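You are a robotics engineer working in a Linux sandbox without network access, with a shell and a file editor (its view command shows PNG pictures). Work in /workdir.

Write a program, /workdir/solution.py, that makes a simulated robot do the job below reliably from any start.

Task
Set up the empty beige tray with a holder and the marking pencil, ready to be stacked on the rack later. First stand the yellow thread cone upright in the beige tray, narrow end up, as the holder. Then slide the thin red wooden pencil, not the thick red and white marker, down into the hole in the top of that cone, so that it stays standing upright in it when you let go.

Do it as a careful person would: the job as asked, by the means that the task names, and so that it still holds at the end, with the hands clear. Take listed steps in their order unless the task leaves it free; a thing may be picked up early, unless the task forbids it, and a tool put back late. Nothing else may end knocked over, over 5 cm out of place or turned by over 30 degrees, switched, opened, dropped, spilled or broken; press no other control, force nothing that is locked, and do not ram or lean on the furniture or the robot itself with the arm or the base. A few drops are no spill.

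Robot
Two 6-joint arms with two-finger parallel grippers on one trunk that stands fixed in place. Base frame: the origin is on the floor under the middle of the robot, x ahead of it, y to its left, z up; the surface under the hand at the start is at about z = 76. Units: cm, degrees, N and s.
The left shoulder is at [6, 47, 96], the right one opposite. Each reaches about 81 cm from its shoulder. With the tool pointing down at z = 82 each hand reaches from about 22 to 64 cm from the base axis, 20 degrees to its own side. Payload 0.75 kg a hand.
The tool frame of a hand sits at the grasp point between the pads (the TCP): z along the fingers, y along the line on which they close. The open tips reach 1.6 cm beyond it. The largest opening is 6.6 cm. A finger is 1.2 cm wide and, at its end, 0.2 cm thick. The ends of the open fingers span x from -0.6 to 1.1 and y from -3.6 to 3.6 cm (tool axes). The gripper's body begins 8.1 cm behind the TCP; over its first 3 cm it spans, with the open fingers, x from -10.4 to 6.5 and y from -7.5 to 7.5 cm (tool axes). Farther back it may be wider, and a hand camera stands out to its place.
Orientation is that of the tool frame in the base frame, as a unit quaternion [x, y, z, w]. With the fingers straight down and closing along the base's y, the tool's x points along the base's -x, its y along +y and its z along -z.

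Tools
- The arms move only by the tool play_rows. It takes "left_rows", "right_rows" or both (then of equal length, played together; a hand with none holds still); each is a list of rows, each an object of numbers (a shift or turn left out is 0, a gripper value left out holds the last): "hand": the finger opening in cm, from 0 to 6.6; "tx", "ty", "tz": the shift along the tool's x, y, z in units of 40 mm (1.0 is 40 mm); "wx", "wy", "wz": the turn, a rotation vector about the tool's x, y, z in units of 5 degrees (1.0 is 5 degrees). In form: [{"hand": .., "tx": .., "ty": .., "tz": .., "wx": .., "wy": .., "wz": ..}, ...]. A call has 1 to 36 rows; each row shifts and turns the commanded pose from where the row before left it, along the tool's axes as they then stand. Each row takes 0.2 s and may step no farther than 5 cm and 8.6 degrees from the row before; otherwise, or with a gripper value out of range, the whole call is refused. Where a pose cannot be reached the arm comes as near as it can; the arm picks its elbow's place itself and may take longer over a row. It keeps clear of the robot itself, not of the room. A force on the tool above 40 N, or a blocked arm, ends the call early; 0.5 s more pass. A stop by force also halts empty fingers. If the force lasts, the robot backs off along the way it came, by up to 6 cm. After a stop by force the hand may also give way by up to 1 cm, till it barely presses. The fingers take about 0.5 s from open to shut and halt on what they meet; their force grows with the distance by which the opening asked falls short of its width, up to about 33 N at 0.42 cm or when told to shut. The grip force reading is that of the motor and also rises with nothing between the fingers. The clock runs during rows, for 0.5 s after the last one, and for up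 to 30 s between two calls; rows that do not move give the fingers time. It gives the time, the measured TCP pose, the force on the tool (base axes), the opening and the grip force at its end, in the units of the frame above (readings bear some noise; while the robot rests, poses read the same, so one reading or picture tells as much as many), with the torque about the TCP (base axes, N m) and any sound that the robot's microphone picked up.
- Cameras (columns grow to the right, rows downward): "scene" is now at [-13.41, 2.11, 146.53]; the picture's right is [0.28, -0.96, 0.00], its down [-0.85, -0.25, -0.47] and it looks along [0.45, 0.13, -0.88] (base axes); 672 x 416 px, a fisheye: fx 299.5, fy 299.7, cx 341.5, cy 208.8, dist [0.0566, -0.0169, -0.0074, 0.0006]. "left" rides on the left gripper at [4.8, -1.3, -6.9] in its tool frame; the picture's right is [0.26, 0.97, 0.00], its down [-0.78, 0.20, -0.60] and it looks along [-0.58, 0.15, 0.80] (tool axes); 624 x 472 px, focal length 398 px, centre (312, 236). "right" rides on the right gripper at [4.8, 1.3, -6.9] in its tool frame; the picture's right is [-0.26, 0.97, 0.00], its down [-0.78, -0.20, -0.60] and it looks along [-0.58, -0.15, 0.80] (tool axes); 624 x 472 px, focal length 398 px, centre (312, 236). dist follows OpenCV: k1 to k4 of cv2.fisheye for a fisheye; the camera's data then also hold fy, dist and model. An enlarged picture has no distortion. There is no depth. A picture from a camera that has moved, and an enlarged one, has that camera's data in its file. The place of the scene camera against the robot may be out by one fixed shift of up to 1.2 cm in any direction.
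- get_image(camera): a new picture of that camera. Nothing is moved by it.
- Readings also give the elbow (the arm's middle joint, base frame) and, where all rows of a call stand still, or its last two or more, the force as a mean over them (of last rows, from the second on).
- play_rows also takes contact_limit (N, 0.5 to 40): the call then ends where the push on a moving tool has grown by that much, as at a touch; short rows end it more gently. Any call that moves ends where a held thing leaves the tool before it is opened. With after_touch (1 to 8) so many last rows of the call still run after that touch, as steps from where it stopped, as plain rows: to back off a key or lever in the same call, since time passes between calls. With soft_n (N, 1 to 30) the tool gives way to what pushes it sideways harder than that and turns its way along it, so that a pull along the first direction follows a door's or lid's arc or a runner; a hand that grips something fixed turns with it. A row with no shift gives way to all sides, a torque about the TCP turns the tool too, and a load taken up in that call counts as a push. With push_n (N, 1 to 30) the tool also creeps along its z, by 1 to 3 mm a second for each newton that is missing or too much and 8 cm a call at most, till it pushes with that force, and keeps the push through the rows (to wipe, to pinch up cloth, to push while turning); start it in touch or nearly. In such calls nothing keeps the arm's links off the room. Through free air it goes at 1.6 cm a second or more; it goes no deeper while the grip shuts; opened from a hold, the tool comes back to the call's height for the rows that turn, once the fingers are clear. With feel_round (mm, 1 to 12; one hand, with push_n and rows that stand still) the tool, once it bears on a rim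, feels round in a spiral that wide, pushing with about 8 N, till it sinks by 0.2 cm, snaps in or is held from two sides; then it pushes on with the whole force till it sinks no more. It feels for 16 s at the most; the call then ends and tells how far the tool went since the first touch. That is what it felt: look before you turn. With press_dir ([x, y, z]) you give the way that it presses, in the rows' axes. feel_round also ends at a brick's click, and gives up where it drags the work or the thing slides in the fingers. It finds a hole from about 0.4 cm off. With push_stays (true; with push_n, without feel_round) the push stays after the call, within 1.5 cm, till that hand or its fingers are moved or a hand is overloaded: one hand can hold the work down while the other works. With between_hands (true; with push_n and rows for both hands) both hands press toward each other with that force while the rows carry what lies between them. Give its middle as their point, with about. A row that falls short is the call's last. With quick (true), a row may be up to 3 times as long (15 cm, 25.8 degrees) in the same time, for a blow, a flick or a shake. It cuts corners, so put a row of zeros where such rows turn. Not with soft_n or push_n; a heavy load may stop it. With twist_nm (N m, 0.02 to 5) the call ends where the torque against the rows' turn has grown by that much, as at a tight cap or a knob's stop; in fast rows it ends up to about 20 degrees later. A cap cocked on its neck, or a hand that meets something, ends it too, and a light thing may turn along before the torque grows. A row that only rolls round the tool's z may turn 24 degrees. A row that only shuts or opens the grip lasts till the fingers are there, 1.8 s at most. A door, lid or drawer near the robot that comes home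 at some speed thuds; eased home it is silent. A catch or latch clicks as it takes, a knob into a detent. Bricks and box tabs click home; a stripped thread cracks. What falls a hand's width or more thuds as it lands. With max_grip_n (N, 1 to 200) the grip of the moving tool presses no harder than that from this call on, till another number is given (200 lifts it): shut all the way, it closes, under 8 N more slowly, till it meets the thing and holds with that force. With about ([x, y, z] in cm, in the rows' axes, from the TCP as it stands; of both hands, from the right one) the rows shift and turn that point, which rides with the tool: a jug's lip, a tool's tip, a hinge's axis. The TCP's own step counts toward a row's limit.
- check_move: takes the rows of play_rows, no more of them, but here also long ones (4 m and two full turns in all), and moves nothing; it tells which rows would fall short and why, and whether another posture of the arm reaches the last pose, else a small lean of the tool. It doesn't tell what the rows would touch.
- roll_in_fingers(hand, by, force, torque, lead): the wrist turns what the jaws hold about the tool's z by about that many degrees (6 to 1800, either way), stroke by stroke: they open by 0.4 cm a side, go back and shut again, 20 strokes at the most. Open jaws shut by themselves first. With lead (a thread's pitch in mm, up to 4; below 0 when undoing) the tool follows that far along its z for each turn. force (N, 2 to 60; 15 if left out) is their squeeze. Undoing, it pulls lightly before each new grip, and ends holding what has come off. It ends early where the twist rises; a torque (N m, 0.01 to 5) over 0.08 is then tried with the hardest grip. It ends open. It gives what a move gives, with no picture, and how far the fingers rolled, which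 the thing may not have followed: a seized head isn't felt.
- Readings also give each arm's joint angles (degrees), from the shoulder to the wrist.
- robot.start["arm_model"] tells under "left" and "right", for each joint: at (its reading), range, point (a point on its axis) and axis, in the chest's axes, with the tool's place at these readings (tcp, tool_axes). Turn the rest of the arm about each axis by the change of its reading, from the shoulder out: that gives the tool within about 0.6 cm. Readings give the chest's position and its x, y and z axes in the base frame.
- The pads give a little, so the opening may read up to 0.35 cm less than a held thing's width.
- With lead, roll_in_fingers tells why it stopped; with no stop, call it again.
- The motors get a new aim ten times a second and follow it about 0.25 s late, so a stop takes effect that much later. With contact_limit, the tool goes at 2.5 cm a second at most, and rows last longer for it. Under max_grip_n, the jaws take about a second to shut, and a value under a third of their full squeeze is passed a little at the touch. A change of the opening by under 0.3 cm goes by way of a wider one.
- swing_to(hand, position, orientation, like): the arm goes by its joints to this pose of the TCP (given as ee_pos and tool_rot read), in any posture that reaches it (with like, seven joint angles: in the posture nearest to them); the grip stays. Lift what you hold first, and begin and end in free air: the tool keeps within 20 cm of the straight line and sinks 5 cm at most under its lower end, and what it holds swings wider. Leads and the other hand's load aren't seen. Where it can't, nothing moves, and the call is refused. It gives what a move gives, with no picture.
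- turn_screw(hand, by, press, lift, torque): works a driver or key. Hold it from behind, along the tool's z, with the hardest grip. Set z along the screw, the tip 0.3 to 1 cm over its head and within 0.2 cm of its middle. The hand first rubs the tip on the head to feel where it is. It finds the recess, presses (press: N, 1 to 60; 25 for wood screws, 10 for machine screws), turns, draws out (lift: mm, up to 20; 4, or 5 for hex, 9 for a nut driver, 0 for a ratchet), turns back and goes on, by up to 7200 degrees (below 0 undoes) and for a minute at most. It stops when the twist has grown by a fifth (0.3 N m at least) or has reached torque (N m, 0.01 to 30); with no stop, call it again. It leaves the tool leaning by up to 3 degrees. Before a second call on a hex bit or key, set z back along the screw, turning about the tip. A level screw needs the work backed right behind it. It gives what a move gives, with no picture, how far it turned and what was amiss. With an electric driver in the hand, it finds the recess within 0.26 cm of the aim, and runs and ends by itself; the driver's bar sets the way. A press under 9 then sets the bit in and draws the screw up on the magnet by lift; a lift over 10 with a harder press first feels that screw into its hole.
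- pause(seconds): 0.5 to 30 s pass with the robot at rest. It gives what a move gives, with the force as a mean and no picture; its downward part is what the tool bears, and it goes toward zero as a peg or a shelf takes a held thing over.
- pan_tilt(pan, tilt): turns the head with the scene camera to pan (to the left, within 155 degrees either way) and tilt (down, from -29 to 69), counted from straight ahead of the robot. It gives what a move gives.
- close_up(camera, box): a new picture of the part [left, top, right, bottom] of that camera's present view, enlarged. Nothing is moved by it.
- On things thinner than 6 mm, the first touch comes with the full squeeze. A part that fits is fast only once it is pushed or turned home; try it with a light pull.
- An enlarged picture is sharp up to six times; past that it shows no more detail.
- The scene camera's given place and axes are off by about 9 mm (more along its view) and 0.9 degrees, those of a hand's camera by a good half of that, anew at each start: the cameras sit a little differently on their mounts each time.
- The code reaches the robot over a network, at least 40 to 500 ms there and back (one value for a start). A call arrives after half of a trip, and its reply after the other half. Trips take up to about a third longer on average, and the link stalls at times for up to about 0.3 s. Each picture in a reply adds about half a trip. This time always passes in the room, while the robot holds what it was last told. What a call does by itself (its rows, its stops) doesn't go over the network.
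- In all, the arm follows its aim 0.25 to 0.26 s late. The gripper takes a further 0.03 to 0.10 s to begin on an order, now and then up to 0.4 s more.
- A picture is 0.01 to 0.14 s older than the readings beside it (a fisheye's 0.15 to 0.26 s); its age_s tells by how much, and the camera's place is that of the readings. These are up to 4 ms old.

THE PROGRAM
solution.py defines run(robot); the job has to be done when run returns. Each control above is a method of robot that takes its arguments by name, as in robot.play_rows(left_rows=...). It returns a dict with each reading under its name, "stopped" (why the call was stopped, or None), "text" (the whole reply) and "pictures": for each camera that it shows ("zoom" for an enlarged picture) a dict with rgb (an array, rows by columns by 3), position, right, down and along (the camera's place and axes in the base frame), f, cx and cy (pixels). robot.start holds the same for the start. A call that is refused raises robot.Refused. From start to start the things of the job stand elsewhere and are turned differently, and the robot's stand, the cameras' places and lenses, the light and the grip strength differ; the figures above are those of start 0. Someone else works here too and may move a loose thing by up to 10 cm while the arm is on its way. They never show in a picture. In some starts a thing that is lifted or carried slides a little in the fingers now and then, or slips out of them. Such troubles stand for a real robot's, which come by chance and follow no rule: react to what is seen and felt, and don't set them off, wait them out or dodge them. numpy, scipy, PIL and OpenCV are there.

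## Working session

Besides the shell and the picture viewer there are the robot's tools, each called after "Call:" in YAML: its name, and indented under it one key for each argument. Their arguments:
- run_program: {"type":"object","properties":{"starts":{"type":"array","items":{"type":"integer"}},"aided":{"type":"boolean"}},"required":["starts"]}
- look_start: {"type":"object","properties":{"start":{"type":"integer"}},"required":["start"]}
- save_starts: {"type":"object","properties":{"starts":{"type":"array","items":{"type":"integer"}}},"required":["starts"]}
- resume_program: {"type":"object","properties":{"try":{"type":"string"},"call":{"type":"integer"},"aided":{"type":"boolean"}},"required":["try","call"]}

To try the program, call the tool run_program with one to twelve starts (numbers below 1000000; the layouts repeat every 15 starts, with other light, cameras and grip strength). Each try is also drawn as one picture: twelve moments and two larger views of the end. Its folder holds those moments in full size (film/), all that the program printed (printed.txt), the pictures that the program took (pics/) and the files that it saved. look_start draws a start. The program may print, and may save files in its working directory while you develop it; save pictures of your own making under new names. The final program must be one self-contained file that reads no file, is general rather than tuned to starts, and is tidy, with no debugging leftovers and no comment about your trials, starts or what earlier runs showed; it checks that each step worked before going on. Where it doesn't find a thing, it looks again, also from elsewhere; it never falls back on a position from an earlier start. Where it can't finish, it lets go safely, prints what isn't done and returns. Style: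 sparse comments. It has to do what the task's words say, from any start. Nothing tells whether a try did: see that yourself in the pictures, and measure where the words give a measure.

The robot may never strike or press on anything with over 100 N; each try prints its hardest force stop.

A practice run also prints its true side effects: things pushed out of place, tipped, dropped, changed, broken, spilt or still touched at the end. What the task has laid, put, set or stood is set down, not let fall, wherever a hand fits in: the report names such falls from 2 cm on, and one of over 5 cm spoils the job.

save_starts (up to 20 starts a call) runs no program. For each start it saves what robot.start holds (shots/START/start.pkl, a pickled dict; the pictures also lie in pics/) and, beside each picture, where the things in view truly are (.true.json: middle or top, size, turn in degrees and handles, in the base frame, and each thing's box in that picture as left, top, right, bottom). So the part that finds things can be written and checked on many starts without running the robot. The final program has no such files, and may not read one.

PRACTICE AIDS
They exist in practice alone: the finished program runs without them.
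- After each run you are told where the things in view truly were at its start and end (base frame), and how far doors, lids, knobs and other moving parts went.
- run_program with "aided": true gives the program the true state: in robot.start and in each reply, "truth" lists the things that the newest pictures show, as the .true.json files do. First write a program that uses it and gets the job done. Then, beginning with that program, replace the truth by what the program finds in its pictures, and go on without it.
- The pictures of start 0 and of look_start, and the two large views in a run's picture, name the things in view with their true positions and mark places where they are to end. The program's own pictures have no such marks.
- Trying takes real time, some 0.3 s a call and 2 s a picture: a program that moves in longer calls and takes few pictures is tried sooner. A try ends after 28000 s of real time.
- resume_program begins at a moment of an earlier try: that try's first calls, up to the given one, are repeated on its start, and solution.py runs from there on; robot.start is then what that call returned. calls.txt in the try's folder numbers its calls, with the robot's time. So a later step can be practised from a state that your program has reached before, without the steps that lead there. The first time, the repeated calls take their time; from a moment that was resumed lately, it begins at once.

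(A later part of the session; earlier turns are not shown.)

```bash
cd /workdir && cat dev/p1_geom.py && cat dev/p2_see.py
```

```text
"""Stands the yellow thread cone in the beige tray, then slides the red pencil into its hole."""
from contextlib import suppress
from copy import copy
from dataclasses import dataclass
from functools import cached_property
from itertools import islice, product

import cv2
import numpy as np
from scipy import ndimage, optimize
from scipy.spatial.transform import Rotation

TABLE = 76.0
FAR_LIMIT = 72.0
UP = np.array([0.0, 0.0, 1.0])

CONE_HEIGHT = 11.6
CONE_PROFILE = [(1.2, 3.1), (10.05, 2.19), (10.34, 1.67)]  # height and radius of the thread
PENCIL_LENGTH = 17.2
TRAY_HALF = np.array([10.0, 7.0])
TRAY_FLOOR = 0.4
TRAY_RIM = 2.0

OPEN = 6.6
PENCIL_OPENING = 2.6
TRAVEL_HEIGHT = 100.0
CARRY_GAP = 3.8
ATTEMPTS = 16


class Setback(Exception):
    """A step went wrong; the job goes on from a new look at the table."""


def unit(v):
    v = np.asarray(v, float)
    return v / np.maximum(np.linalg.norm(v, axis=-1, keepdims=True), 1e-12)


def norm(v):
    return float(np.linalg.norm(v))


def flat(v):
    return np.array([v[0], v[1], 0.0])


def apart(points, place):
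    """Distance as seen from above."""
    return np.linalg.norm((points - place)[..., :2], axis=-1)


def at_height(v, z):
    return np.array([v[0], v[1], z])


def heading(degrees):
    return np.array([np.cos(np.radians(degrees)), np.sin(np.radians(degrees)), 0.0])


def azimuth(v):
    return float(np.degrees(np.arctan2(v[1], v[0])))


def wrap(degrees):
    return (degrees + 180.0) % 360.0 - 180.0


def angle(a, b):
    return float(np.degrees(np.arccos(np.clip(unit(a) @ unit(b), -1, 1))))


def turn(vector):
    return Rotation.from_rotvec(vector, degrees=True).as_matrix()


def turn_vector(R):
    return Rotation.from_matrix(R).as_rotvec(degrees=True)


def turn_onto(a, b):
    return turn(unit(np.cross(a, b)) * angle(a, b))


def euler(order, angles):
    return Rotation.from_euler(order, angles, degrees=True).as_matrix()


def frame(z, x):
    z = unit(z)
    x = unit(x - z * (x @ z))
    return np.column_stack([x, np.cross(z, x), z])


@dataclass
class Rod:
    """The cone or the pencil: the end that belongs down, and the way to its other end."""
    foot: np.ndarray
    axis: np.ndarray

    def at(self, height):
        return self.foot + np.multiply.outer(height, self.axis)

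    @property
    def tilt(self):
        return angle(self.axis, UP)

    def seen_from(self, p, R):
        return Rod((self.foot - p) @ R, self.axis @ R)

    def carried_to(self, p, R):
        return Rod(p + R @ self.foot, R @ self.axis)

    def centred(self):
        """A rod in the tool's frame, put midway between the pads."""
        return Rod(self.foot * [1, 0, 1], unit(self.axis * [1, 0, 1]))


@dataclass
class Tray:
    centre: np.ndarray
    yaw: float

    def inside(self, points):
        """How far points lie within the rim, seen from above."""
        local = (points - self.centre) @ euler("Z", self.yaw)
        return np.min(TRAY_HALF - np.abs(local[..., :2]), axis=-1)


class View:
    """A picture with its camera."""

    def __init__(self, picture, table_colour=1.0):
        self.rgb = (picture["rgb"] / table_colour).astype(np.float32)
        self.p = np.array(picture["position"], float)
        axes = np.column_stack([picture["right"], picture["down"], picture["along"]])
        self.R = Rotation.from_matrix(axes).as_matrix()
        self.f = np.array([picture["f"], picture.get("fy", picture["f"])], float)
        self.c = np.array([picture["cx"], picture["cy"]], float)
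        self.fisheye = picture["dist"] if picture.get("model") == "fisheye" else None
        self.size = np.array(self.rgb.shape[1::-1])

    @cached_property
    def tint(self):
        """Per pixel: redness, yellowness and brightness, all relative to the table."""
        c = cv2.GaussianBlur(self.rgb, (0, 0), 0.8)
        log = np.log(c + 0.03)
        return np.dstack([log[..., 0] - log[..., 1], log[..., 1] - log[..., 2], c.max(-1)])

    def project(self, points):
        q = (np.asarray(points, float) - self.p) @ self.R
        if self.fisheye is None:
            return q[..., :2] / np.maximum(q[..., 2:], 0.1) * self.f + self.c
        r = np.maximum(np.linalg.norm(q[..., :2], axis=-1, keepdims=True), 1e-9)
        t = np.arctan2(r, q[..., 2:])
        t = t * (1 + sum(k * t ** (2 * i + 2) for i, k in enumerate(self.fisheye)))
        return q[..., :2] / r * t * self.f + self.c

    def ray(self, pixels):
        m = (np.asarray(pixels, float) - self.c) / self.f
        return unit(np.concatenate([m, np.ones(m.shape[:-1] + (1,))], -1) @ self.R.T)

    def hit(self, pixels, z):
        d = self.ray(pixels)
        return self.p + d * (z - self.p[2]) / np.minimum(d[..., 2:], -1e-3)

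    def scale(self, point):
        """Pixels per cm at a point."""
        return self.f[0] / max((point - self.p) @ self.R[:, 2], 1.0)

    def shows(self, pixels, margin=0):
        return np.all((pixels >= margin) & (pixels <= self.size - 1 - margin), axis=-1)

    def sample(self, pixels, image=None):
        pixels = np.asarray(pixels, np.float32)
        grid = pixels if pixels.ndim == 3 else pixels.reshape(1, -1, 2)
        out = cv2.remap(self.rgb if image is None else image, grid, None, cv2.INTER_LINEAR,
                        borderMode=cv2.BORDER_REPLICATE)
        return out if pixels.ndim == 3 else out[0]

    def tint_at(self, points):
        """The tint at places in the room; black where the picture does not show them."""
        pixels = self.project(points)
        return self.sample(pixels, self.tint) * self.shows(pixels)[..., None]

    def aligned(self, seen, known):
        """This view, with its camera moved so that a cone seen in it is where it is known to be."""
        view, Q = copy(self), turn_onto(seen.axis, known.axis)
        view.R, view.p = Q @ self.R, known.at(CONE_HEIGHT) + Q @ (self.p - seen.at(CONE_HEIGHT))
        return view

    def along_ray(self, point, z):
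        return self.p + (point - self.p) * (z - self.p[2]) / (point[2] - self.p[2])


def table_grid(x_range, y_range, step, z):
    xs, ys = np.arange(*x_range, step), np.arange(*y_range, step)
    return np.stack(np.meshgrid(xs, ys, [z], indexing="ij"), -1)[:, :, 0]


def table_colour(view):
    pixels = view.project(table_grid((36, 56), (-50, 45), 1.0, TABLE).reshape(-1, 3))
    colours = view.sample(pixels[view.shows(pixels)])
    total = colours.sum(1)
    return np.median(colours[total > 0.7 * np.percentile(total, 75)], axis=0)


def is_yellow(tint):
    """The thread's colour; dark pixels must be yellower, as the black fingers reflect it."""
    red, yellow, bright = np.moveaxis(tint, -1, 0)
    return (yellow > np.maximum(0.9 - 1.1 * bright, 0.35)) & (red > -0.1) & (red < 0.36) & (bright > 0.1)


def yellow_outlines(view):
    """Edge points of the yellow patches in a picture, the largest patch first."""
    mask = cv2.morphologyEx(is_yellow(view.tint).astype(np.uint8), cv2.MORPH_OPEN, np.ones((3, 3), np.uint8))
    smooth = cv2.GaussianBlur(mask.astype(np.float32), (0, 0), 2.0)
    slope = np.dstack(np.gradient(smooth)[::-1])
    contours = cv2.findContours(mask, cv2.RETR_EXTERNAL, cv2.CHAIN_APPROX_NONE)[0]
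    outlines = []
    for contour in sorted(contours, key=cv2.contourArea, reverse=True)[:4]:
        points = contour[::max(1, len(contour) // 220), 0].astype(float)
        points = points[view.shows(points, 6)]
        if cv2.contourArea(contour) < 150 or len(points) < 30:
            continue
        out = -unit(view.sample(points, slope))
        steps = np.arange(-3.5, 4.6, 0.5)
        across = view.sample(points[:, None] + steps[:, None] * out[:, None])
        change = across[:, :1] - across[:, -1:]
        share = ((across - across[:, -1:]) * change).sum(-1) / ((change**2).sum(-1) + 1e-6)
        edge = steps[0] - 0.25 + 0.5 * np.clip(share, 0, 1).sum(1)
        weight = np.where(across[:, -1].max(-1) > 0.3, 1.0, 0.3)
        outlines.append((points + edge[:, None] * out, weight, cv2.contourArea(contour)))
    return outlines


def cone_hull(view, cone):
    t = np.linspace(0, 2 * np.pi, 48, endpoint=False)
    ring = np.column_stack([np.cos(t), np.sin(t)]) @ frame(cone.axis, view.p - cone.foot)[:, :2].T
    pixels = view.project(np.vstack([cone.at(h) + r * ring for h, r in CONE_PROFILE]))
    return pixels[cv2.convexHull(pixels.astype(np.float32), returnPoints=False)[:, 0]]


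def fit_cone(view, outline, guess, place_slack, tilt_slack):
    """The cone whose outline fits the edge points best, and the share of them that it explains."""
    points, weight, _ = outline
    axes = frame(guess.axis, view.p - guess.foot)

    def cone(x):
        axis = unit(axes @ [x[3], x[4], 1.0])
        return Rod(guess.at(6.0) + x[:3] - 6.0 * axis, axis)

    def outside(x):
        hull = cone_hull(view, cone(x))
        normal = unit((np.roll(hull, -1, 0) - hull) @ [[0, -1], [1, 0]])
        return (points @ normal.T - (hull * normal).sum(1)).max(1)

    x = np.zeros(5)
    stiffness = 3.0 / np.array([*place_slack, *np.radians([tilt_slack] * 2)])
    fine = max(0.8, 0.03 * view.scale(guess.at(6.0)))
    for tolerance in (30 * fine, 5 * fine, fine):
        def misfit(x):
            e = outside(x) / tolerance
            return np.r_[weight * np.sign(e) * np.sqrt(np.log1p(e * e)), x * stiffness * fine / tolerance]
        x = optimize.least_squares(misfit, x, x_scale=[1, 1, 1, 0.2, 0.2], max_nfev=25, ftol=1e-4).x
    return cone(x), float(np.average(np.abs(outside(x)) < 1.5 * fine, weights=weight))


def cone_cover(view, cone):
    """The share of the cone's outline, as far as no hand hides it, that is yellow."""
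    mask = np.zeros(view.rgb.shape[:2], np.uint8)
    cv2.fillConvexPoly(mask, np.clip(cone_hull(view, cone), -5000, 5000).astype(np.int32), 1)
    tint = view.tint[mask > 0]
    return is_yellow(tint).sum() / max(1, np.sum(is_yellow(tint) | (tint[:, 2] > 0.4)))


def track_cone(view, guess, tilt_slack=4.0):
    """The cone near where it is expected, or None."""
    best, least = None, 1.25
    for outline, slide in product(yellow_outlines(view)[:1], (0, -3, -6, 3)):
        cone, share = fit_cone(view, outline, Rod(guess.at(slide), guess.axis), [4.0] * 3, tilt_slack)
        cover = cone_cover(view, cone)
        if share > 0.5 and cover > 0.7 and share + cover > least:
            best, least = cone, share + cover + 0.03
            if cover > 0.88:
                break
    return best


def underside(cone):
    """The height of the cone's lowest point."""
    return min(cone.at(h)[2] - r * norm(cone.axis[:2]) for h, r in [(0.0, 3.1), CONE_PROFILE[1]])


def find_cone(view):
    """The cone standing, leaning or lying anywhere on the table, or None."""
    for outline in yellow_outlines(view):
        middle = outline[0].mean(0)
        place = view.hit(middle, TABLE + 5.6)
        if not (10 < place[0] < 80 and abs(place[1]) < 75 and outline[2] > 10 * view.scale(place)**2):
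            continue
        cone, share = fit_cone(view, outline, Rod(at_height(place, TABLE), UP), [4, 4, 1.5], 3.0)
        if share < 0.68 or cone.tilt > 8:
            place = view.hit(middle, TABLE + 3.0)
            fits = [fit_cone(view, outline, Rod(place - 5.6 * heading(yaw), heading(yaw)), [4, 4, 1.5], 25.0)
                    for yaw in range(0, 360, 45)]
            cone, share = max([(cone, share + 0.08), *fits], key=lambda fit: fit[1])
        if share > 0.5 and cone_cover(view, cone) > 0.7:
            middle = view.along_ray(cone.at(5.6), cone.at(5.6)[2] + TABLE + 0.2 - underside(cone))
            axis = UP if cone.tilt < 6 else cone.axis
            return Rod(middle - 5.6 * axis, axis)
    return None


def turned_grids(centre, half, step, yaws):
    """Square grids on a level plane; the first index runs along the yaw."""
    s = np.arange(-half, half, step)
    for yaw in yaws:
        yield yaw, centre + s[:, None, None] * heading(yaw) + s[None, :, None] * heading(yaw + 90)


def either_side(image, reach, axis):
    return np.roll(image, reach, axis), np.roll(image, -reach, axis)


def find_tray(view, centre, half, yaws=range(0, 180, 3)):
    """The rectangle of the tray's shaded walls, and how clearly it shows."""
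    step = 0.25
    best = (None, 0.0)
    for yaw, grid in turned_grids(at_height(centre, TABLE + 1.0), half, step, yaws):
        red, yellow, bright = np.moveaxis(view.tint_at(grid), -1, 0)
        beige = (np.abs(red) < 0.15) & (np.abs(yellow) < 0.25) & (bright > 0.2)
        level = cv2.GaussianBlur(np.log(bright + 0.05), (0, 0), 1.2)
        sides = []
        for axis in (0, 1):
            shade = np.minimum(*either_side(level, 6, axis)) - level
            shade = np.clip(shade / 0.12, -0.3, 1) * np.logical_and(*either_side(beige, 6, axis)) * beige
            shade = ndimage.uniform_filter1d(shade, int((2 * TRAY_HALF[1 - axis] - 2) / step), 1 - axis)
            sides += either_side(ndimage.uniform_filter1d(shade, 3, axis), round((TRAY_HALF[axis] - 0.2) / step), axis)
        score = sum(np.sqrt(np.maximum(side, 0) + 0.05) for side in sides)**2 / 16 - 0.05
        score *= cv2.blur(beige.astype(np.float32), (40, 60)) > 0.3
        i = np.unravel_index(score.argmax(), score.shape)
        if score[i] > best[1]:
            best = (Tray(at_height(grid[i], TABLE), yaw), float(score[i]))
    return best


class Table:
    """Where the table top is bare, and where the lamp stands on it."""

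    def __init__(self, view):
        self.grid = table_grid((15, 76), (-65, 55), 0.5, TABLE)
        red, yellow, bright = np.moveaxis(view.tint_at(self.grid), -1, 0)
        self.bare = (np.abs(red) < 0.13) & (yellow > -0.3) & (bright > 0.5)
        pink = ndimage.distance_transform_edt((red > 0.17) & (yellow < -0.22) & (bright > 0.3))
        self.lamp = self.grid[pink >= pink.max() / 2].mean(0) - [1.5, 0, 0] if pink.max() > 4 else None

    def room(self, without):
        """Per grid point: the distance to the nearest thing or edge, not counting a rod that has gone."""
        gone = apart(self.grid[:, :, None], without.at(np.arange(0, 20.0, 2))).min(-1) < 4
        return 0.5 * ndimage.distance_transform_edt(np.pad(self.bare | gone, 1))[1:-1, 1:-1]


def paint(tint):
    """How much a tint is the pencil's red rather than the lamp's pink or a dark corner."""
    red, yellow, bright = np.moveaxis(tint, -1, 0)
    red = (red - 2.0 * np.clip(-yellow - 0.33, 0, 0.15)) / np.sqrt(bright + 0.03)
    return np.clip(red, 0, 1) * np.clip((bright - 0.05) / 0.08, 0, 1)


def pure_red(tint):
    return (tint[..., 1] > -0.38 * tint[..., 0]) & (tint[..., 2] > 0.25)


def red_strokes(view, centre, half, count=4):
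    """The most likely places of a thin red line of the pencil's length lying on the table."""
    step, found = 0.25, []
    for yaw, grid in turned_grids(at_height(centre, TABLE + 0.5), half, step, range(0, 180, 3)):
        tint = view.tint_at(grid)
        red = paint(tint)
        ridge = np.clip((red - np.maximum(*either_side(red, 3, 1))) / 0.2, 0, 1)
        ridge *= (np.minimum(*either_side(tint[..., 2], 4, 1)) > 0.3) & pure_red(tint) & (grid[..., 0] < FAR_LIMIT)
        score = ndimage.uniform_filter1d(ridge, int(13 / step), 0)
        score -= 0.5 * np.maximum(*either_side(score, int(16 / step), 0))
        for _ in range(2):
            i, j = np.unravel_index(score.argmax(), score.shape)
            found.append((score[i, j], grid[i, j], heading(yaw)))
            score[max(0, i - 60):i + 60, max(0, j - 12):j + 12] = 0
    strokes = []
    for score, middle, axis in sorted(found, key=lambda f: -f[0]):
        if score > 0.15 and all(norm(middle - other.at(8.6)) > 5 for other in strokes):
            strokes.append(Rod(middle - 8.6 * axis, axis))
    return strokes[:count]


def trace_pencil(view, guess, slack, span=(1.5, 14.8)):
    """The plane through the camera that holds the pencil: its normal, and how clear the line is."""
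    heights = np.linspace(*span, 60)
    heights = heights[view.shows(view.project(guess.at(heights)), 2)]
    if len(heights) < 12:
        return None, 0.0
    heights = np.linspace(heights[0], heights[-1], 60)
    side = unit(np.cross(guess.axis, guess.foot - view.p))
    step = 0.05
    offsets = step * np.arange(-round((slack + 1) / step), round((slack + 1) / step) + 1)
    strip = guess.at(heights)[:, None] + offsets[:, None] * side
    red = paint(view.tint_at(strip))
    core = ndimage.uniform_filter1d(red, 11, 1)
    ground = np.maximum(*either_side(ndimage.uniform_filter1d(red, 3, 1), 14, 1))
    ridge = np.clip((core - ground) / 0.25, 0, 1)
    ends = np.arange(20, len(offsets) - 20, 2)
    t, rows = np.linspace(0, 1, 60), np.arange(60)
    lines = np.rint(ends[:, None, None] * (1 - t) + ends[None, :, None] * t).astype(int)
    scores = (ridge[rows, lines] + 0.2 * (core - ground)[rows, lines]).mean(-1)
    line = lines[np.unravel_index(scores.argmax(), scores.shape)]
    good = ridge[rows, line] > 0.4
    if good.sum() < 12:
        return None, 0.0
    window = line[good, None] + np.arange(-13, 14)
    excess = red[rows[good, None], window] - ground[rows, line][good, None]
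    mass = np.clip(excess / excess.max(1, keepdims=True) * 4 - 1, 0, 1)
    middle = (mass * offsets[window]).sum(1) / mass.sum(1)
    weight = np.ones(len(middle))
    for _ in range(6):
        fit = np.polyfit(heights[good], middle, 1, w=weight)
        weight = 1 / np.hypot(1, (np.polyval(fit, heights[good]) - middle) / 0.04)
    a, b = (guess.at(h) + np.polyval(fit, h) * side - view.p for h in span)
    return unit(np.cross(a, b)), float(ridge[rows, line].mean())


def pencil_ends(view, guess, slack, hidden_below=-99.0):
    """Slides the pattern of point, paint, ferrule and eraser along a line: shift and match."""
    step = 0.05
    heights = np.arange(-slack - 2, PENCIL_LENGTH + slack + 2, step)
    side = unit(np.cross(guess.axis, guess.foot - view.p))
    tint = view.tint_at(guess.at(heights)[:, None] + np.arange(-8, 9)[:, None] * 0.1 * side)
    red = paint(tint)
    ridge = red[:, 5:12].max(1) - np.minimum(red[:, :2].mean(1), red[:, -2:].mean(1)).clip(0)
    core = tint[:, 7:10].mean(1)
    wood = np.clip((core[:, 1] - 0.75 * core[:, 0]) / 0.1, 0, 1) * (ridge > 0.08) * (core[:, 1] > 0.1)
    seen = ((core[:, 2] > 0.25) | (ridge > 0.5)) & (heights > hidden_below)
    painted = (np.clip((ridge - 0.1) / 0.2, 0, 1) * (1 - wood) * 2 - 1) * seen
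    shifts = np.arange(-slack, slack + step, step)
    h = heights - shifts[:, None]
    pattern = ((h > 1.5) & (h < 14.7)) | ((h > 16.1) & (h < PENCIL_LENGTH))
    match = (pattern @ painted + ((h > 0.4) & (h < 1.5)) @ (wood * seen)) * step
    return float(np.median(shifts[match > match.max() - 0.03])), float(match.max())


def crossing(planes, guess):
    """The rod in which two planes (normal, point) meet, level with a guess."""
    normals = [normal for normal, _ in planes]
    axis = unit(np.cross(*normals))
    axis *= np.sign(axis @ guess.axis)
    return Rod(np.linalg.solve([*normals, axis], [n @ p for n, p in planes] + [axis @ guess.foot]), axis)


def at_rest(view, pencil, tray):
    """Moves a pencil along the lines of sight to where the table, the tray's floor and its rim bear it."""
    along = np.linspace(-0.5, 0.5, 70) * PENCIL_LENGTH
    slopes = np.linspace(-0.4, 0.4, 81)
    for _ in range(3):
        inside = tray.inside(pencil.at(along + PENCIL_LENGTH / 2))
        ground = np.full(70, TRAY_FLOOR * (inside.mean() > 0))
        if inside.max() > 0.8 and inside.min() < -0.8:
            ground = np.where(np.abs(inside) < 0.3, TRAY_RIM, TRAY_FLOOR * (inside > 0))
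        middles = (ground - np.outer(slopes, along)).max(1) + 0.01 * np.abs(slopes)
        heights = TABLE + 0.4 + middles.min() + slopes[middles.argmin()] * along[[0, -1]]
        a, b = map(view.along_ray, pencil.at([0, PENCIL_LENGTH]), heights)
        pencil = Rod((a + b) / 2 - unit(b - a) * PENCIL_LENGTH / 2, unit(b - a))
    return pencil


def lying_pencil(view, guess, slack, tray):
    """The pencil lying near a guess, and how much of its pattern is seen (cm)."""
    for reach in (slack, 0.4):
        normal, _ = trace_pencil(view, guess, reach)
        if normal is None:
            return None, 0.0
        level = frame(guess.axis, UP)[:, 0]
        guess = at_rest(view, crossing([(normal, view.p), (level, guess.foot)], guess), tray)
    turned = Rod(guess.at(PENCIL_LENGTH), -guess.axis)
    fits = [(rod, *pencil_ends(view, rod, slack + 1.5)) for rod in (guess, turned)]
    rod, shift, match = fits[int(fits[1][2] > fits[0][2] + 0.3)]
    tint = view.tint_at(rod.at(shift + np.linspace(2, 14, 30)))
    if np.sum(pure_red(tint) & (paint(tint) > 0.3)) < 0.4 * np.sum(paint(tint) > 0.3):
        return None, 0.0
    return Rod(rod.at(shift), rod.axis), match


def standing_pencil(views, guess, slack, cone):
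    """The pencil over or in the cone's hole, from two views, or None."""
    hidden = (cone.at(CONE_HEIGHT) - guess.foot) @ guess.axis
    for reach in (slack, 0.5):
        normals = [trace_pencil(view, guess, reach, (max(hidden + 0.8, 1.5), 13.0))[0] for view in views]
        if any(normal is None for normal in normals):
            return None
        guess = crossing([(normal, view.p) for normal, view in zip(normals, views)], guess)
    if hidden > 3:
        return guess
    shifts, matches = np.transpose([pencil_ends(view, guess, 3.5, hidden) for view in views])
    if matches.max() < 2.5:
        return None
    agreed = abs(shifts[0] - shifts[1]) < 1
    return Rod(guess.at(shifts.mean() if agreed else shifts[matches.argmax()]), guess.axis)


def holds_pencil(view, cone):
    """Whether the pencil's red shows on the white top of the cone's tube."""
    disc = table_grid((-1, 1.01), (-1, 1.01), 0.1, 0.0).reshape(-1, 3)
    red, yellow, _ = view.tint_at(cone.at(CONE_HEIGHT) + disc[apart(disc, 0) < 1.05]).T
    return np.mean((red > 0.35) & (yellow < red)) > 0.09


class Eyes:
    """The cameras; `shift` is the scene camera's error as a hand's camera has measured it."""

    def __init__(self, robot):
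        self.robot, self.shift = robot, np.zeros(3)
        self.colours = {side: table_colour(View(robot.start["pictures"][side])) for side in ("left", "right")}
        robot.pan_tilt(pan=-10, tilt=52)
        self.wide = View(robot.get_image(camera="scene")["pictures"]["scene"])
        self.colours["scene"] = table_colour(self.wide)

    def developed(self, picture, camera):
        view = View(picture, self.colours[camera])
        if camera == "scene":
            view.p += self.shift
        return view

    def view(self, camera):
        return self.developed(self.robot.get_image(camera=camera)["pictures"][camera], camera)

    def zoom(self, point, half):
        radius = min(half * self.wide.f[0] / norm(point - self.wide.p), self.wide.size[1] / 2 - 1)
        middle = np.clip(self.wide.project(point - self.shift), radius, self.wide.size - radius)
        box = np.r_[middle - radius, middle + radius].tolist()
        return self.developed(self.robot.close_up(camera="scene", box=box)["pictures"]["zoom"], "scene")
```

```bash
cd /workdir && cat dev/p3_arm.py
```

```text
class Arm:
    """One arm: its kinematics, and moves given as poses in the base frame."""

    def __init__(self, robot, readings, side):
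        self.robot, self.readings, self.side = robot, readings, side
        model = robot.start["arm_model"][side]
        point = np.array(model["point"])
        self.shoulder = point[1] + robot.start["chest position"]
        self.upper, self.fore = norm(point[3] - point[1]), norm(point[5] - point[3])
        self.hand = norm(model["tcp"] - point[5])
        self.bend = angle(point[3] - point[1], UP) * np.sign(point[3][0] - point[1][0]) - model["at"][1]
        self.limits = np.delete(model["range"], 2, axis=0)
        self.sign = 1.0 if side == "right" else -1.0

    def read(self, name):
        return self.readings[f"{self.side}_{name}"]

    @property
    def p(self):
        return np.array(self.read("ee_pos"), float)

    @property
    def R(self):
        return Rotation.from_quat(self.read("tool_rot")).as_matrix()

    @property
    def pose(self):
        return self.p, self.R

    @property
    def width(self):
        return self.read("grip_width")

    def bearing(self, p):
        return azimuth(p - self.shoulder)

    def posed(self, p, pitch, lean=0.0, roll=0.0):
        """Tool axes at p: pitch from straight up in the arm's plane, lean out of it, roll."""
        return euler("Z", self.bearing(p)) @ euler("YXZ", [pitch, lean, roll])

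    def angles(self, p, R):
        a = Rotation.from_matrix(euler("Z", -self.bearing(p)) @ R).as_euler("YXZ", degrees=True)
        return np.array([a[0] % 360, a[1], a[2]])

    def links(self, wrist):
        """The pitch of the upper arm and of the forearm for a place of the wrist."""
        r, z = apart(wrist, self.shoulder), wrist[2] - self.shoulder[2]
        d = np.hypot(r, z)
        upper = np.arctan2(r, z) - np.arccos(min(1.0, (self.upper**2 + d**2 - self.fore**2) / (2 * self.upper * d)))
        fore = np.arctan2(r - self.upper * np.sin(upper), z - self.upper * np.cos(upper))
        return np.degrees(upper), np.degrees(fore) % 360

    def joints(self, p, R):
        """Joint angles for a pose, or None where it is out of reach."""
        wrist = p - self.hand * R[:, 2]
        out = wrist - self.shoulder
        if not 15 < norm(out) < self.upper + self.fore - 1.4 or norm(out[:2]) < 9:
            return None
        upper, fore = self.links(wrist)
        M = euler("ZY", [azimuth(out), fore]).T @ R
        twist = (azimuth(M[:, 2]) + 90) % 180 - 90 if norm(M[:2, 2]) > 0.02 else 0.0
        M = euler("Z", -twist) @ M
        pitch = np.degrees(np.arctan2(M[0, 2], M[2, 2]))
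        roll = azimuth((euler("Y", -pitch) @ M)[:, 0])
        lift = upper - self.bend
        q = np.array([azimuth(out), lift, fore - lift, twist, pitch, roll])
        if np.any(q < self.limits[:, 0] + 1) or np.any(q > self.limits[:, 1] - 1):
            return None
        return np.insert(q * [self.sign, 1, 1, self.sign, 1, self.sign], 2, 0.0)

    def elbow(self, p, R):
        """How far the elbow is bent at a pose; the straighter it is, the more friction reads as force."""
        joints = self.joints(p, R)
        return 0.0 if joints is None else joints[3]

    def nearest(self, p, angles, elbow=50.0):
        """The pose with these angles, drawn toward the middle of the arm's range till it is in reach."""
        R = self.posed(p, *angles)
        inward = at_height(self.shoulder + 42 * heading(self.bearing(p)), p[2]) - p
        places = (p + share * inward for share in np.linspace(0, 1, 61))
        return next((place for place in places if self.elbow(place, R) > elbow), p), R

    def line(self, start, end, shares):
        """Poses along a straight line; the lean fades where the wrist is straight, lest it flip over."""
        def kink(p, pitch):
            return pitch - self.links(p - self.hand * self.posed(p, pitch)[:, 2])[1] + 1e-9

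        angles = np.array([self.angles(*start), self.angles(*end)])
        kinks = np.array([kink(start[0], angles[0, 0]), kink(end[0], angles[1, 0])])
        poses = []
        for share in shares:
            weights = np.array([1 - share, share])
            p, (pitch, _, roll) = weights @ [start[0], end[0]], weights @ angles
            lean = weights * np.clip(2 * kink(p, pitch) / kinks - 1, 0, 1) @ angles[:, 1]
            poses.append((p, self.posed(p, pitch, lean, roll)))
        return poses

    def turn_to(self, end):
        return norm(self.angles(*end) - self.angles(*self.pose)) + abs(self.bearing(end[0]) - self.bearing(self.p))

    def rows(self, poses):
        steps = [[*((p1 - p0) @ R0 / 4), *(turn_vector(R0.T @ R1) / 5)]
                 for (p0, R0), (p1, R1) in zip(poses, poses[1:])]
        return [dict(zip(("tx", "ty", "tz", "wx", "wy", "wz"), map(float, step))) for step in steps]

    def route(self, p, R):
        """Stops that lead to a pose over the things on the table, turning the hand near the robot."""
        high = max(p[2], TRAVEL_HEIGHT)
        old, new = self.angles(*self.pose), self.angles(p, R)
        stops = [(at_height(self.p, TRAVEL_HEIGHT), old)] if self.p[2] < TRAVEL_HEIGHT - 3 else []
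        if norm(new - old) > 30:
            stops += [(np.array([min(place[0], 36.0), place[1], high]), angles)
                      for place, angles in ((self.p, old), (p, new)) if place[0] > 38]
        return [self.nearest(*stop) for stop in [*stops, (at_height(p, high), new), (p, new)]]

    def can_pass(self, stops, opening=None):
        """Whether the arm reaches these poses; the robot judges that with the fingers as they stand."""
        if opening and abs(self.width - opening) > 0.3:
            self.grip(opening)
        poses = [self.pose]
        for stop in stops:
            poses += self.line(poses[-1], stop, np.linspace(0, 1, 36 // len(stops) + 1)[1:])
        try:
            return "fall short" not in self.robot.check_move(**{f"{self.side}_rows": self.rows(poses)})["text"]
        except self.robot.Refused:
            return False

    def order(self, control, **arguments):
        try:
            reply = control(**arguments)
        except self.robot.Refused as refusal:
            raise Setback(f"the {self.side} arm refused a move: {refusal}") from refusal
        self.readings.update(reply)
        if reply["stopped"]:
            raise Setback(f"the {self.side} arm was stopped: {reply['stopped']}")

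    def play(self, rows, **options):
        for i in range(0, len(rows), 36):
            self.order(self.robot.play_rows, **{f"{self.side}_rows": rows[i:i + 36]}, **options)

    def move(self, p, R=None, speed=3.0, spin=7.0):
        """Goes to a pose at about `speed` cm and `spin` degrees a row."""
        end = (p, self.R if R is None else R)
        count = int(np.ceil(1.35 * max(norm(p - self.p) / speed, self.turn_to(end) / spin, 0.1)))
        while True:
            t = np.linspace(0, 1, count + 1)
            poses = self.line(self.pose, end, 0.3 * t + 0.7 * t * t * (3 - 2 * t))
            if all(norm(turn_vector(a[1].T @ b[1])) < 8.3 for a, b in zip(poses, poses[1:])):
                return self.play(self.rows(poses))
            count += 2

    def reach(self, p, R=None, within=0.3, **pace):
        """Goes to a pose and takes up what the soft joints leave of the way."""
        R = self.R if R is None else R
        for _ in range(3):
            self.move(p, R, **pace)
            if norm((p - self.p) * [1, 1, 0.5]) < within and norm(turn_vector(R.T @ self.R)) < 2:
                break

    def travel(self, p, R, within=0.5):
        *stops, end = self.route(p, R)
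        for stop in stops:
            if norm(stop[0] - end[0]) > 1:
                self.move(*stop)
        self.reach(*end, within=within)

    def grip(self, opening, **options):
        self.play([{"hand": float(opening)}, {}, {}], **options)

    def press_down(self):
        """Creeps down till the hand or its load bears on something, then takes the push off."""
        for _ in range(7):
            height = self.p[2]
            self.play([{}] * 7, push_n=2.5, press_dir=(-self.R[2]).tolist())
            if height - self.p[2] < 0.25 and self.read("force")[2] > 1.5:
                return self.move(self.p + 0.45 * UP)
        raise Setback("the hand found nothing to bear on")

    def unlock_elbow(self):
        """A straight elbow may fold the wrong way; bending the wrist past its limit starts it the right way."""
        for _ in range(5):
            joints = self.read("joint angles")
            if joints[3] > self.bend + 5:
                return
            R = self.posed(self.p, *self.angles(*self.pose) + [self.limits[4, 1] + 6 - joints[5], 0, 0])
            self.move(self.p + self.hand * (R[:, 2] - self.R[:, 2]), R)
        raise Setback(f"the {self.side} elbow is locked")

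    def park(self):
        p = np.array([28.0, -50.0 * self.sign, 112.0])
        R = self.posed(p, 180)
        self.unlock_elbow()
        if norm(self.p - p) > 4 or angle(self.R[:, 2], -UP) > 10:
            self.travel(p, R, within=3)
        if abs(self.read("joint angles")[4]) > 90:
            self.order(self.robot.swing_to, hand=self.side, position=p.tolist(), like=self.joints(p, R).tolist(),
                       orientation=Rotation.from_matrix(R).as_quat().tolist())


@dataclass
class Grasp:
    """A hold on a rod: how far from its foot, from which side, and the tool's pitch against it."""
    arm: Arm
    height: float
    side: np.ndarray
    pitch: float
    flip: float = 0.0
    ahead: float = 0.0
    roll: float = None

    def pose(self, rod, back=0.0):
        R = frame(rod.axis, self.side) @ euler("YZ", [self.pitch, self.flip])
        p = rod.at(self.height) - self.ahead * R[:, 2]
        pitch, lean, roll = self.arm.angles(p, R)
        self.roll = roll if self.roll is None else self.roll + wrap(roll - self.roll)
        return p - back * R[:, 2], self.arm.posed(p, pitch, lean, np.clip(self.roll, -168, 168))

    @property
    def held(self):
        """The rod in the tool's frame once the pads have centred it."""
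        axis = UP @ euler("YZ", [self.pitch, self.flip])
        return Rod(np.array([0, 0, self.ahead]) - self.height * axis, axis)


def placing(held, goal, facing):
    """The tool pose that brings a held rod to a goal, with the hand facing that way round it."""
    R = frame(goal.axis, facing) @ frame(held.axis, np.array([-1.0, 0.0, 1.0])).T
    return goal.foot - R @ held.foot, R


def hand_balls(p, R, opening):
    """The hand as balls: their middles and radii, the fingertips first."""
    y = opening / 2
    half = [(0, y + 0.1, 1.2, 0.4), (0, y + 0.7, -1.5, 0.9), (0, y + 1.5, -5, 1.8), (0, 5.2, -10.5, 2.6),
            (4.8, 1.0, -8.5, 2.4), (-7.6, 2.0, -11, 3.5), (0, 0, -11, 3.5), (0, 0, -16, 4.0), (0, 0, -21, 4.5)]
    balls = np.array([(x, sign * y, z, r) for x, y, z, r in half for sign in (1, -1)])
    return p + balls[:, :3] @ R.T, balls[:, 3]
```

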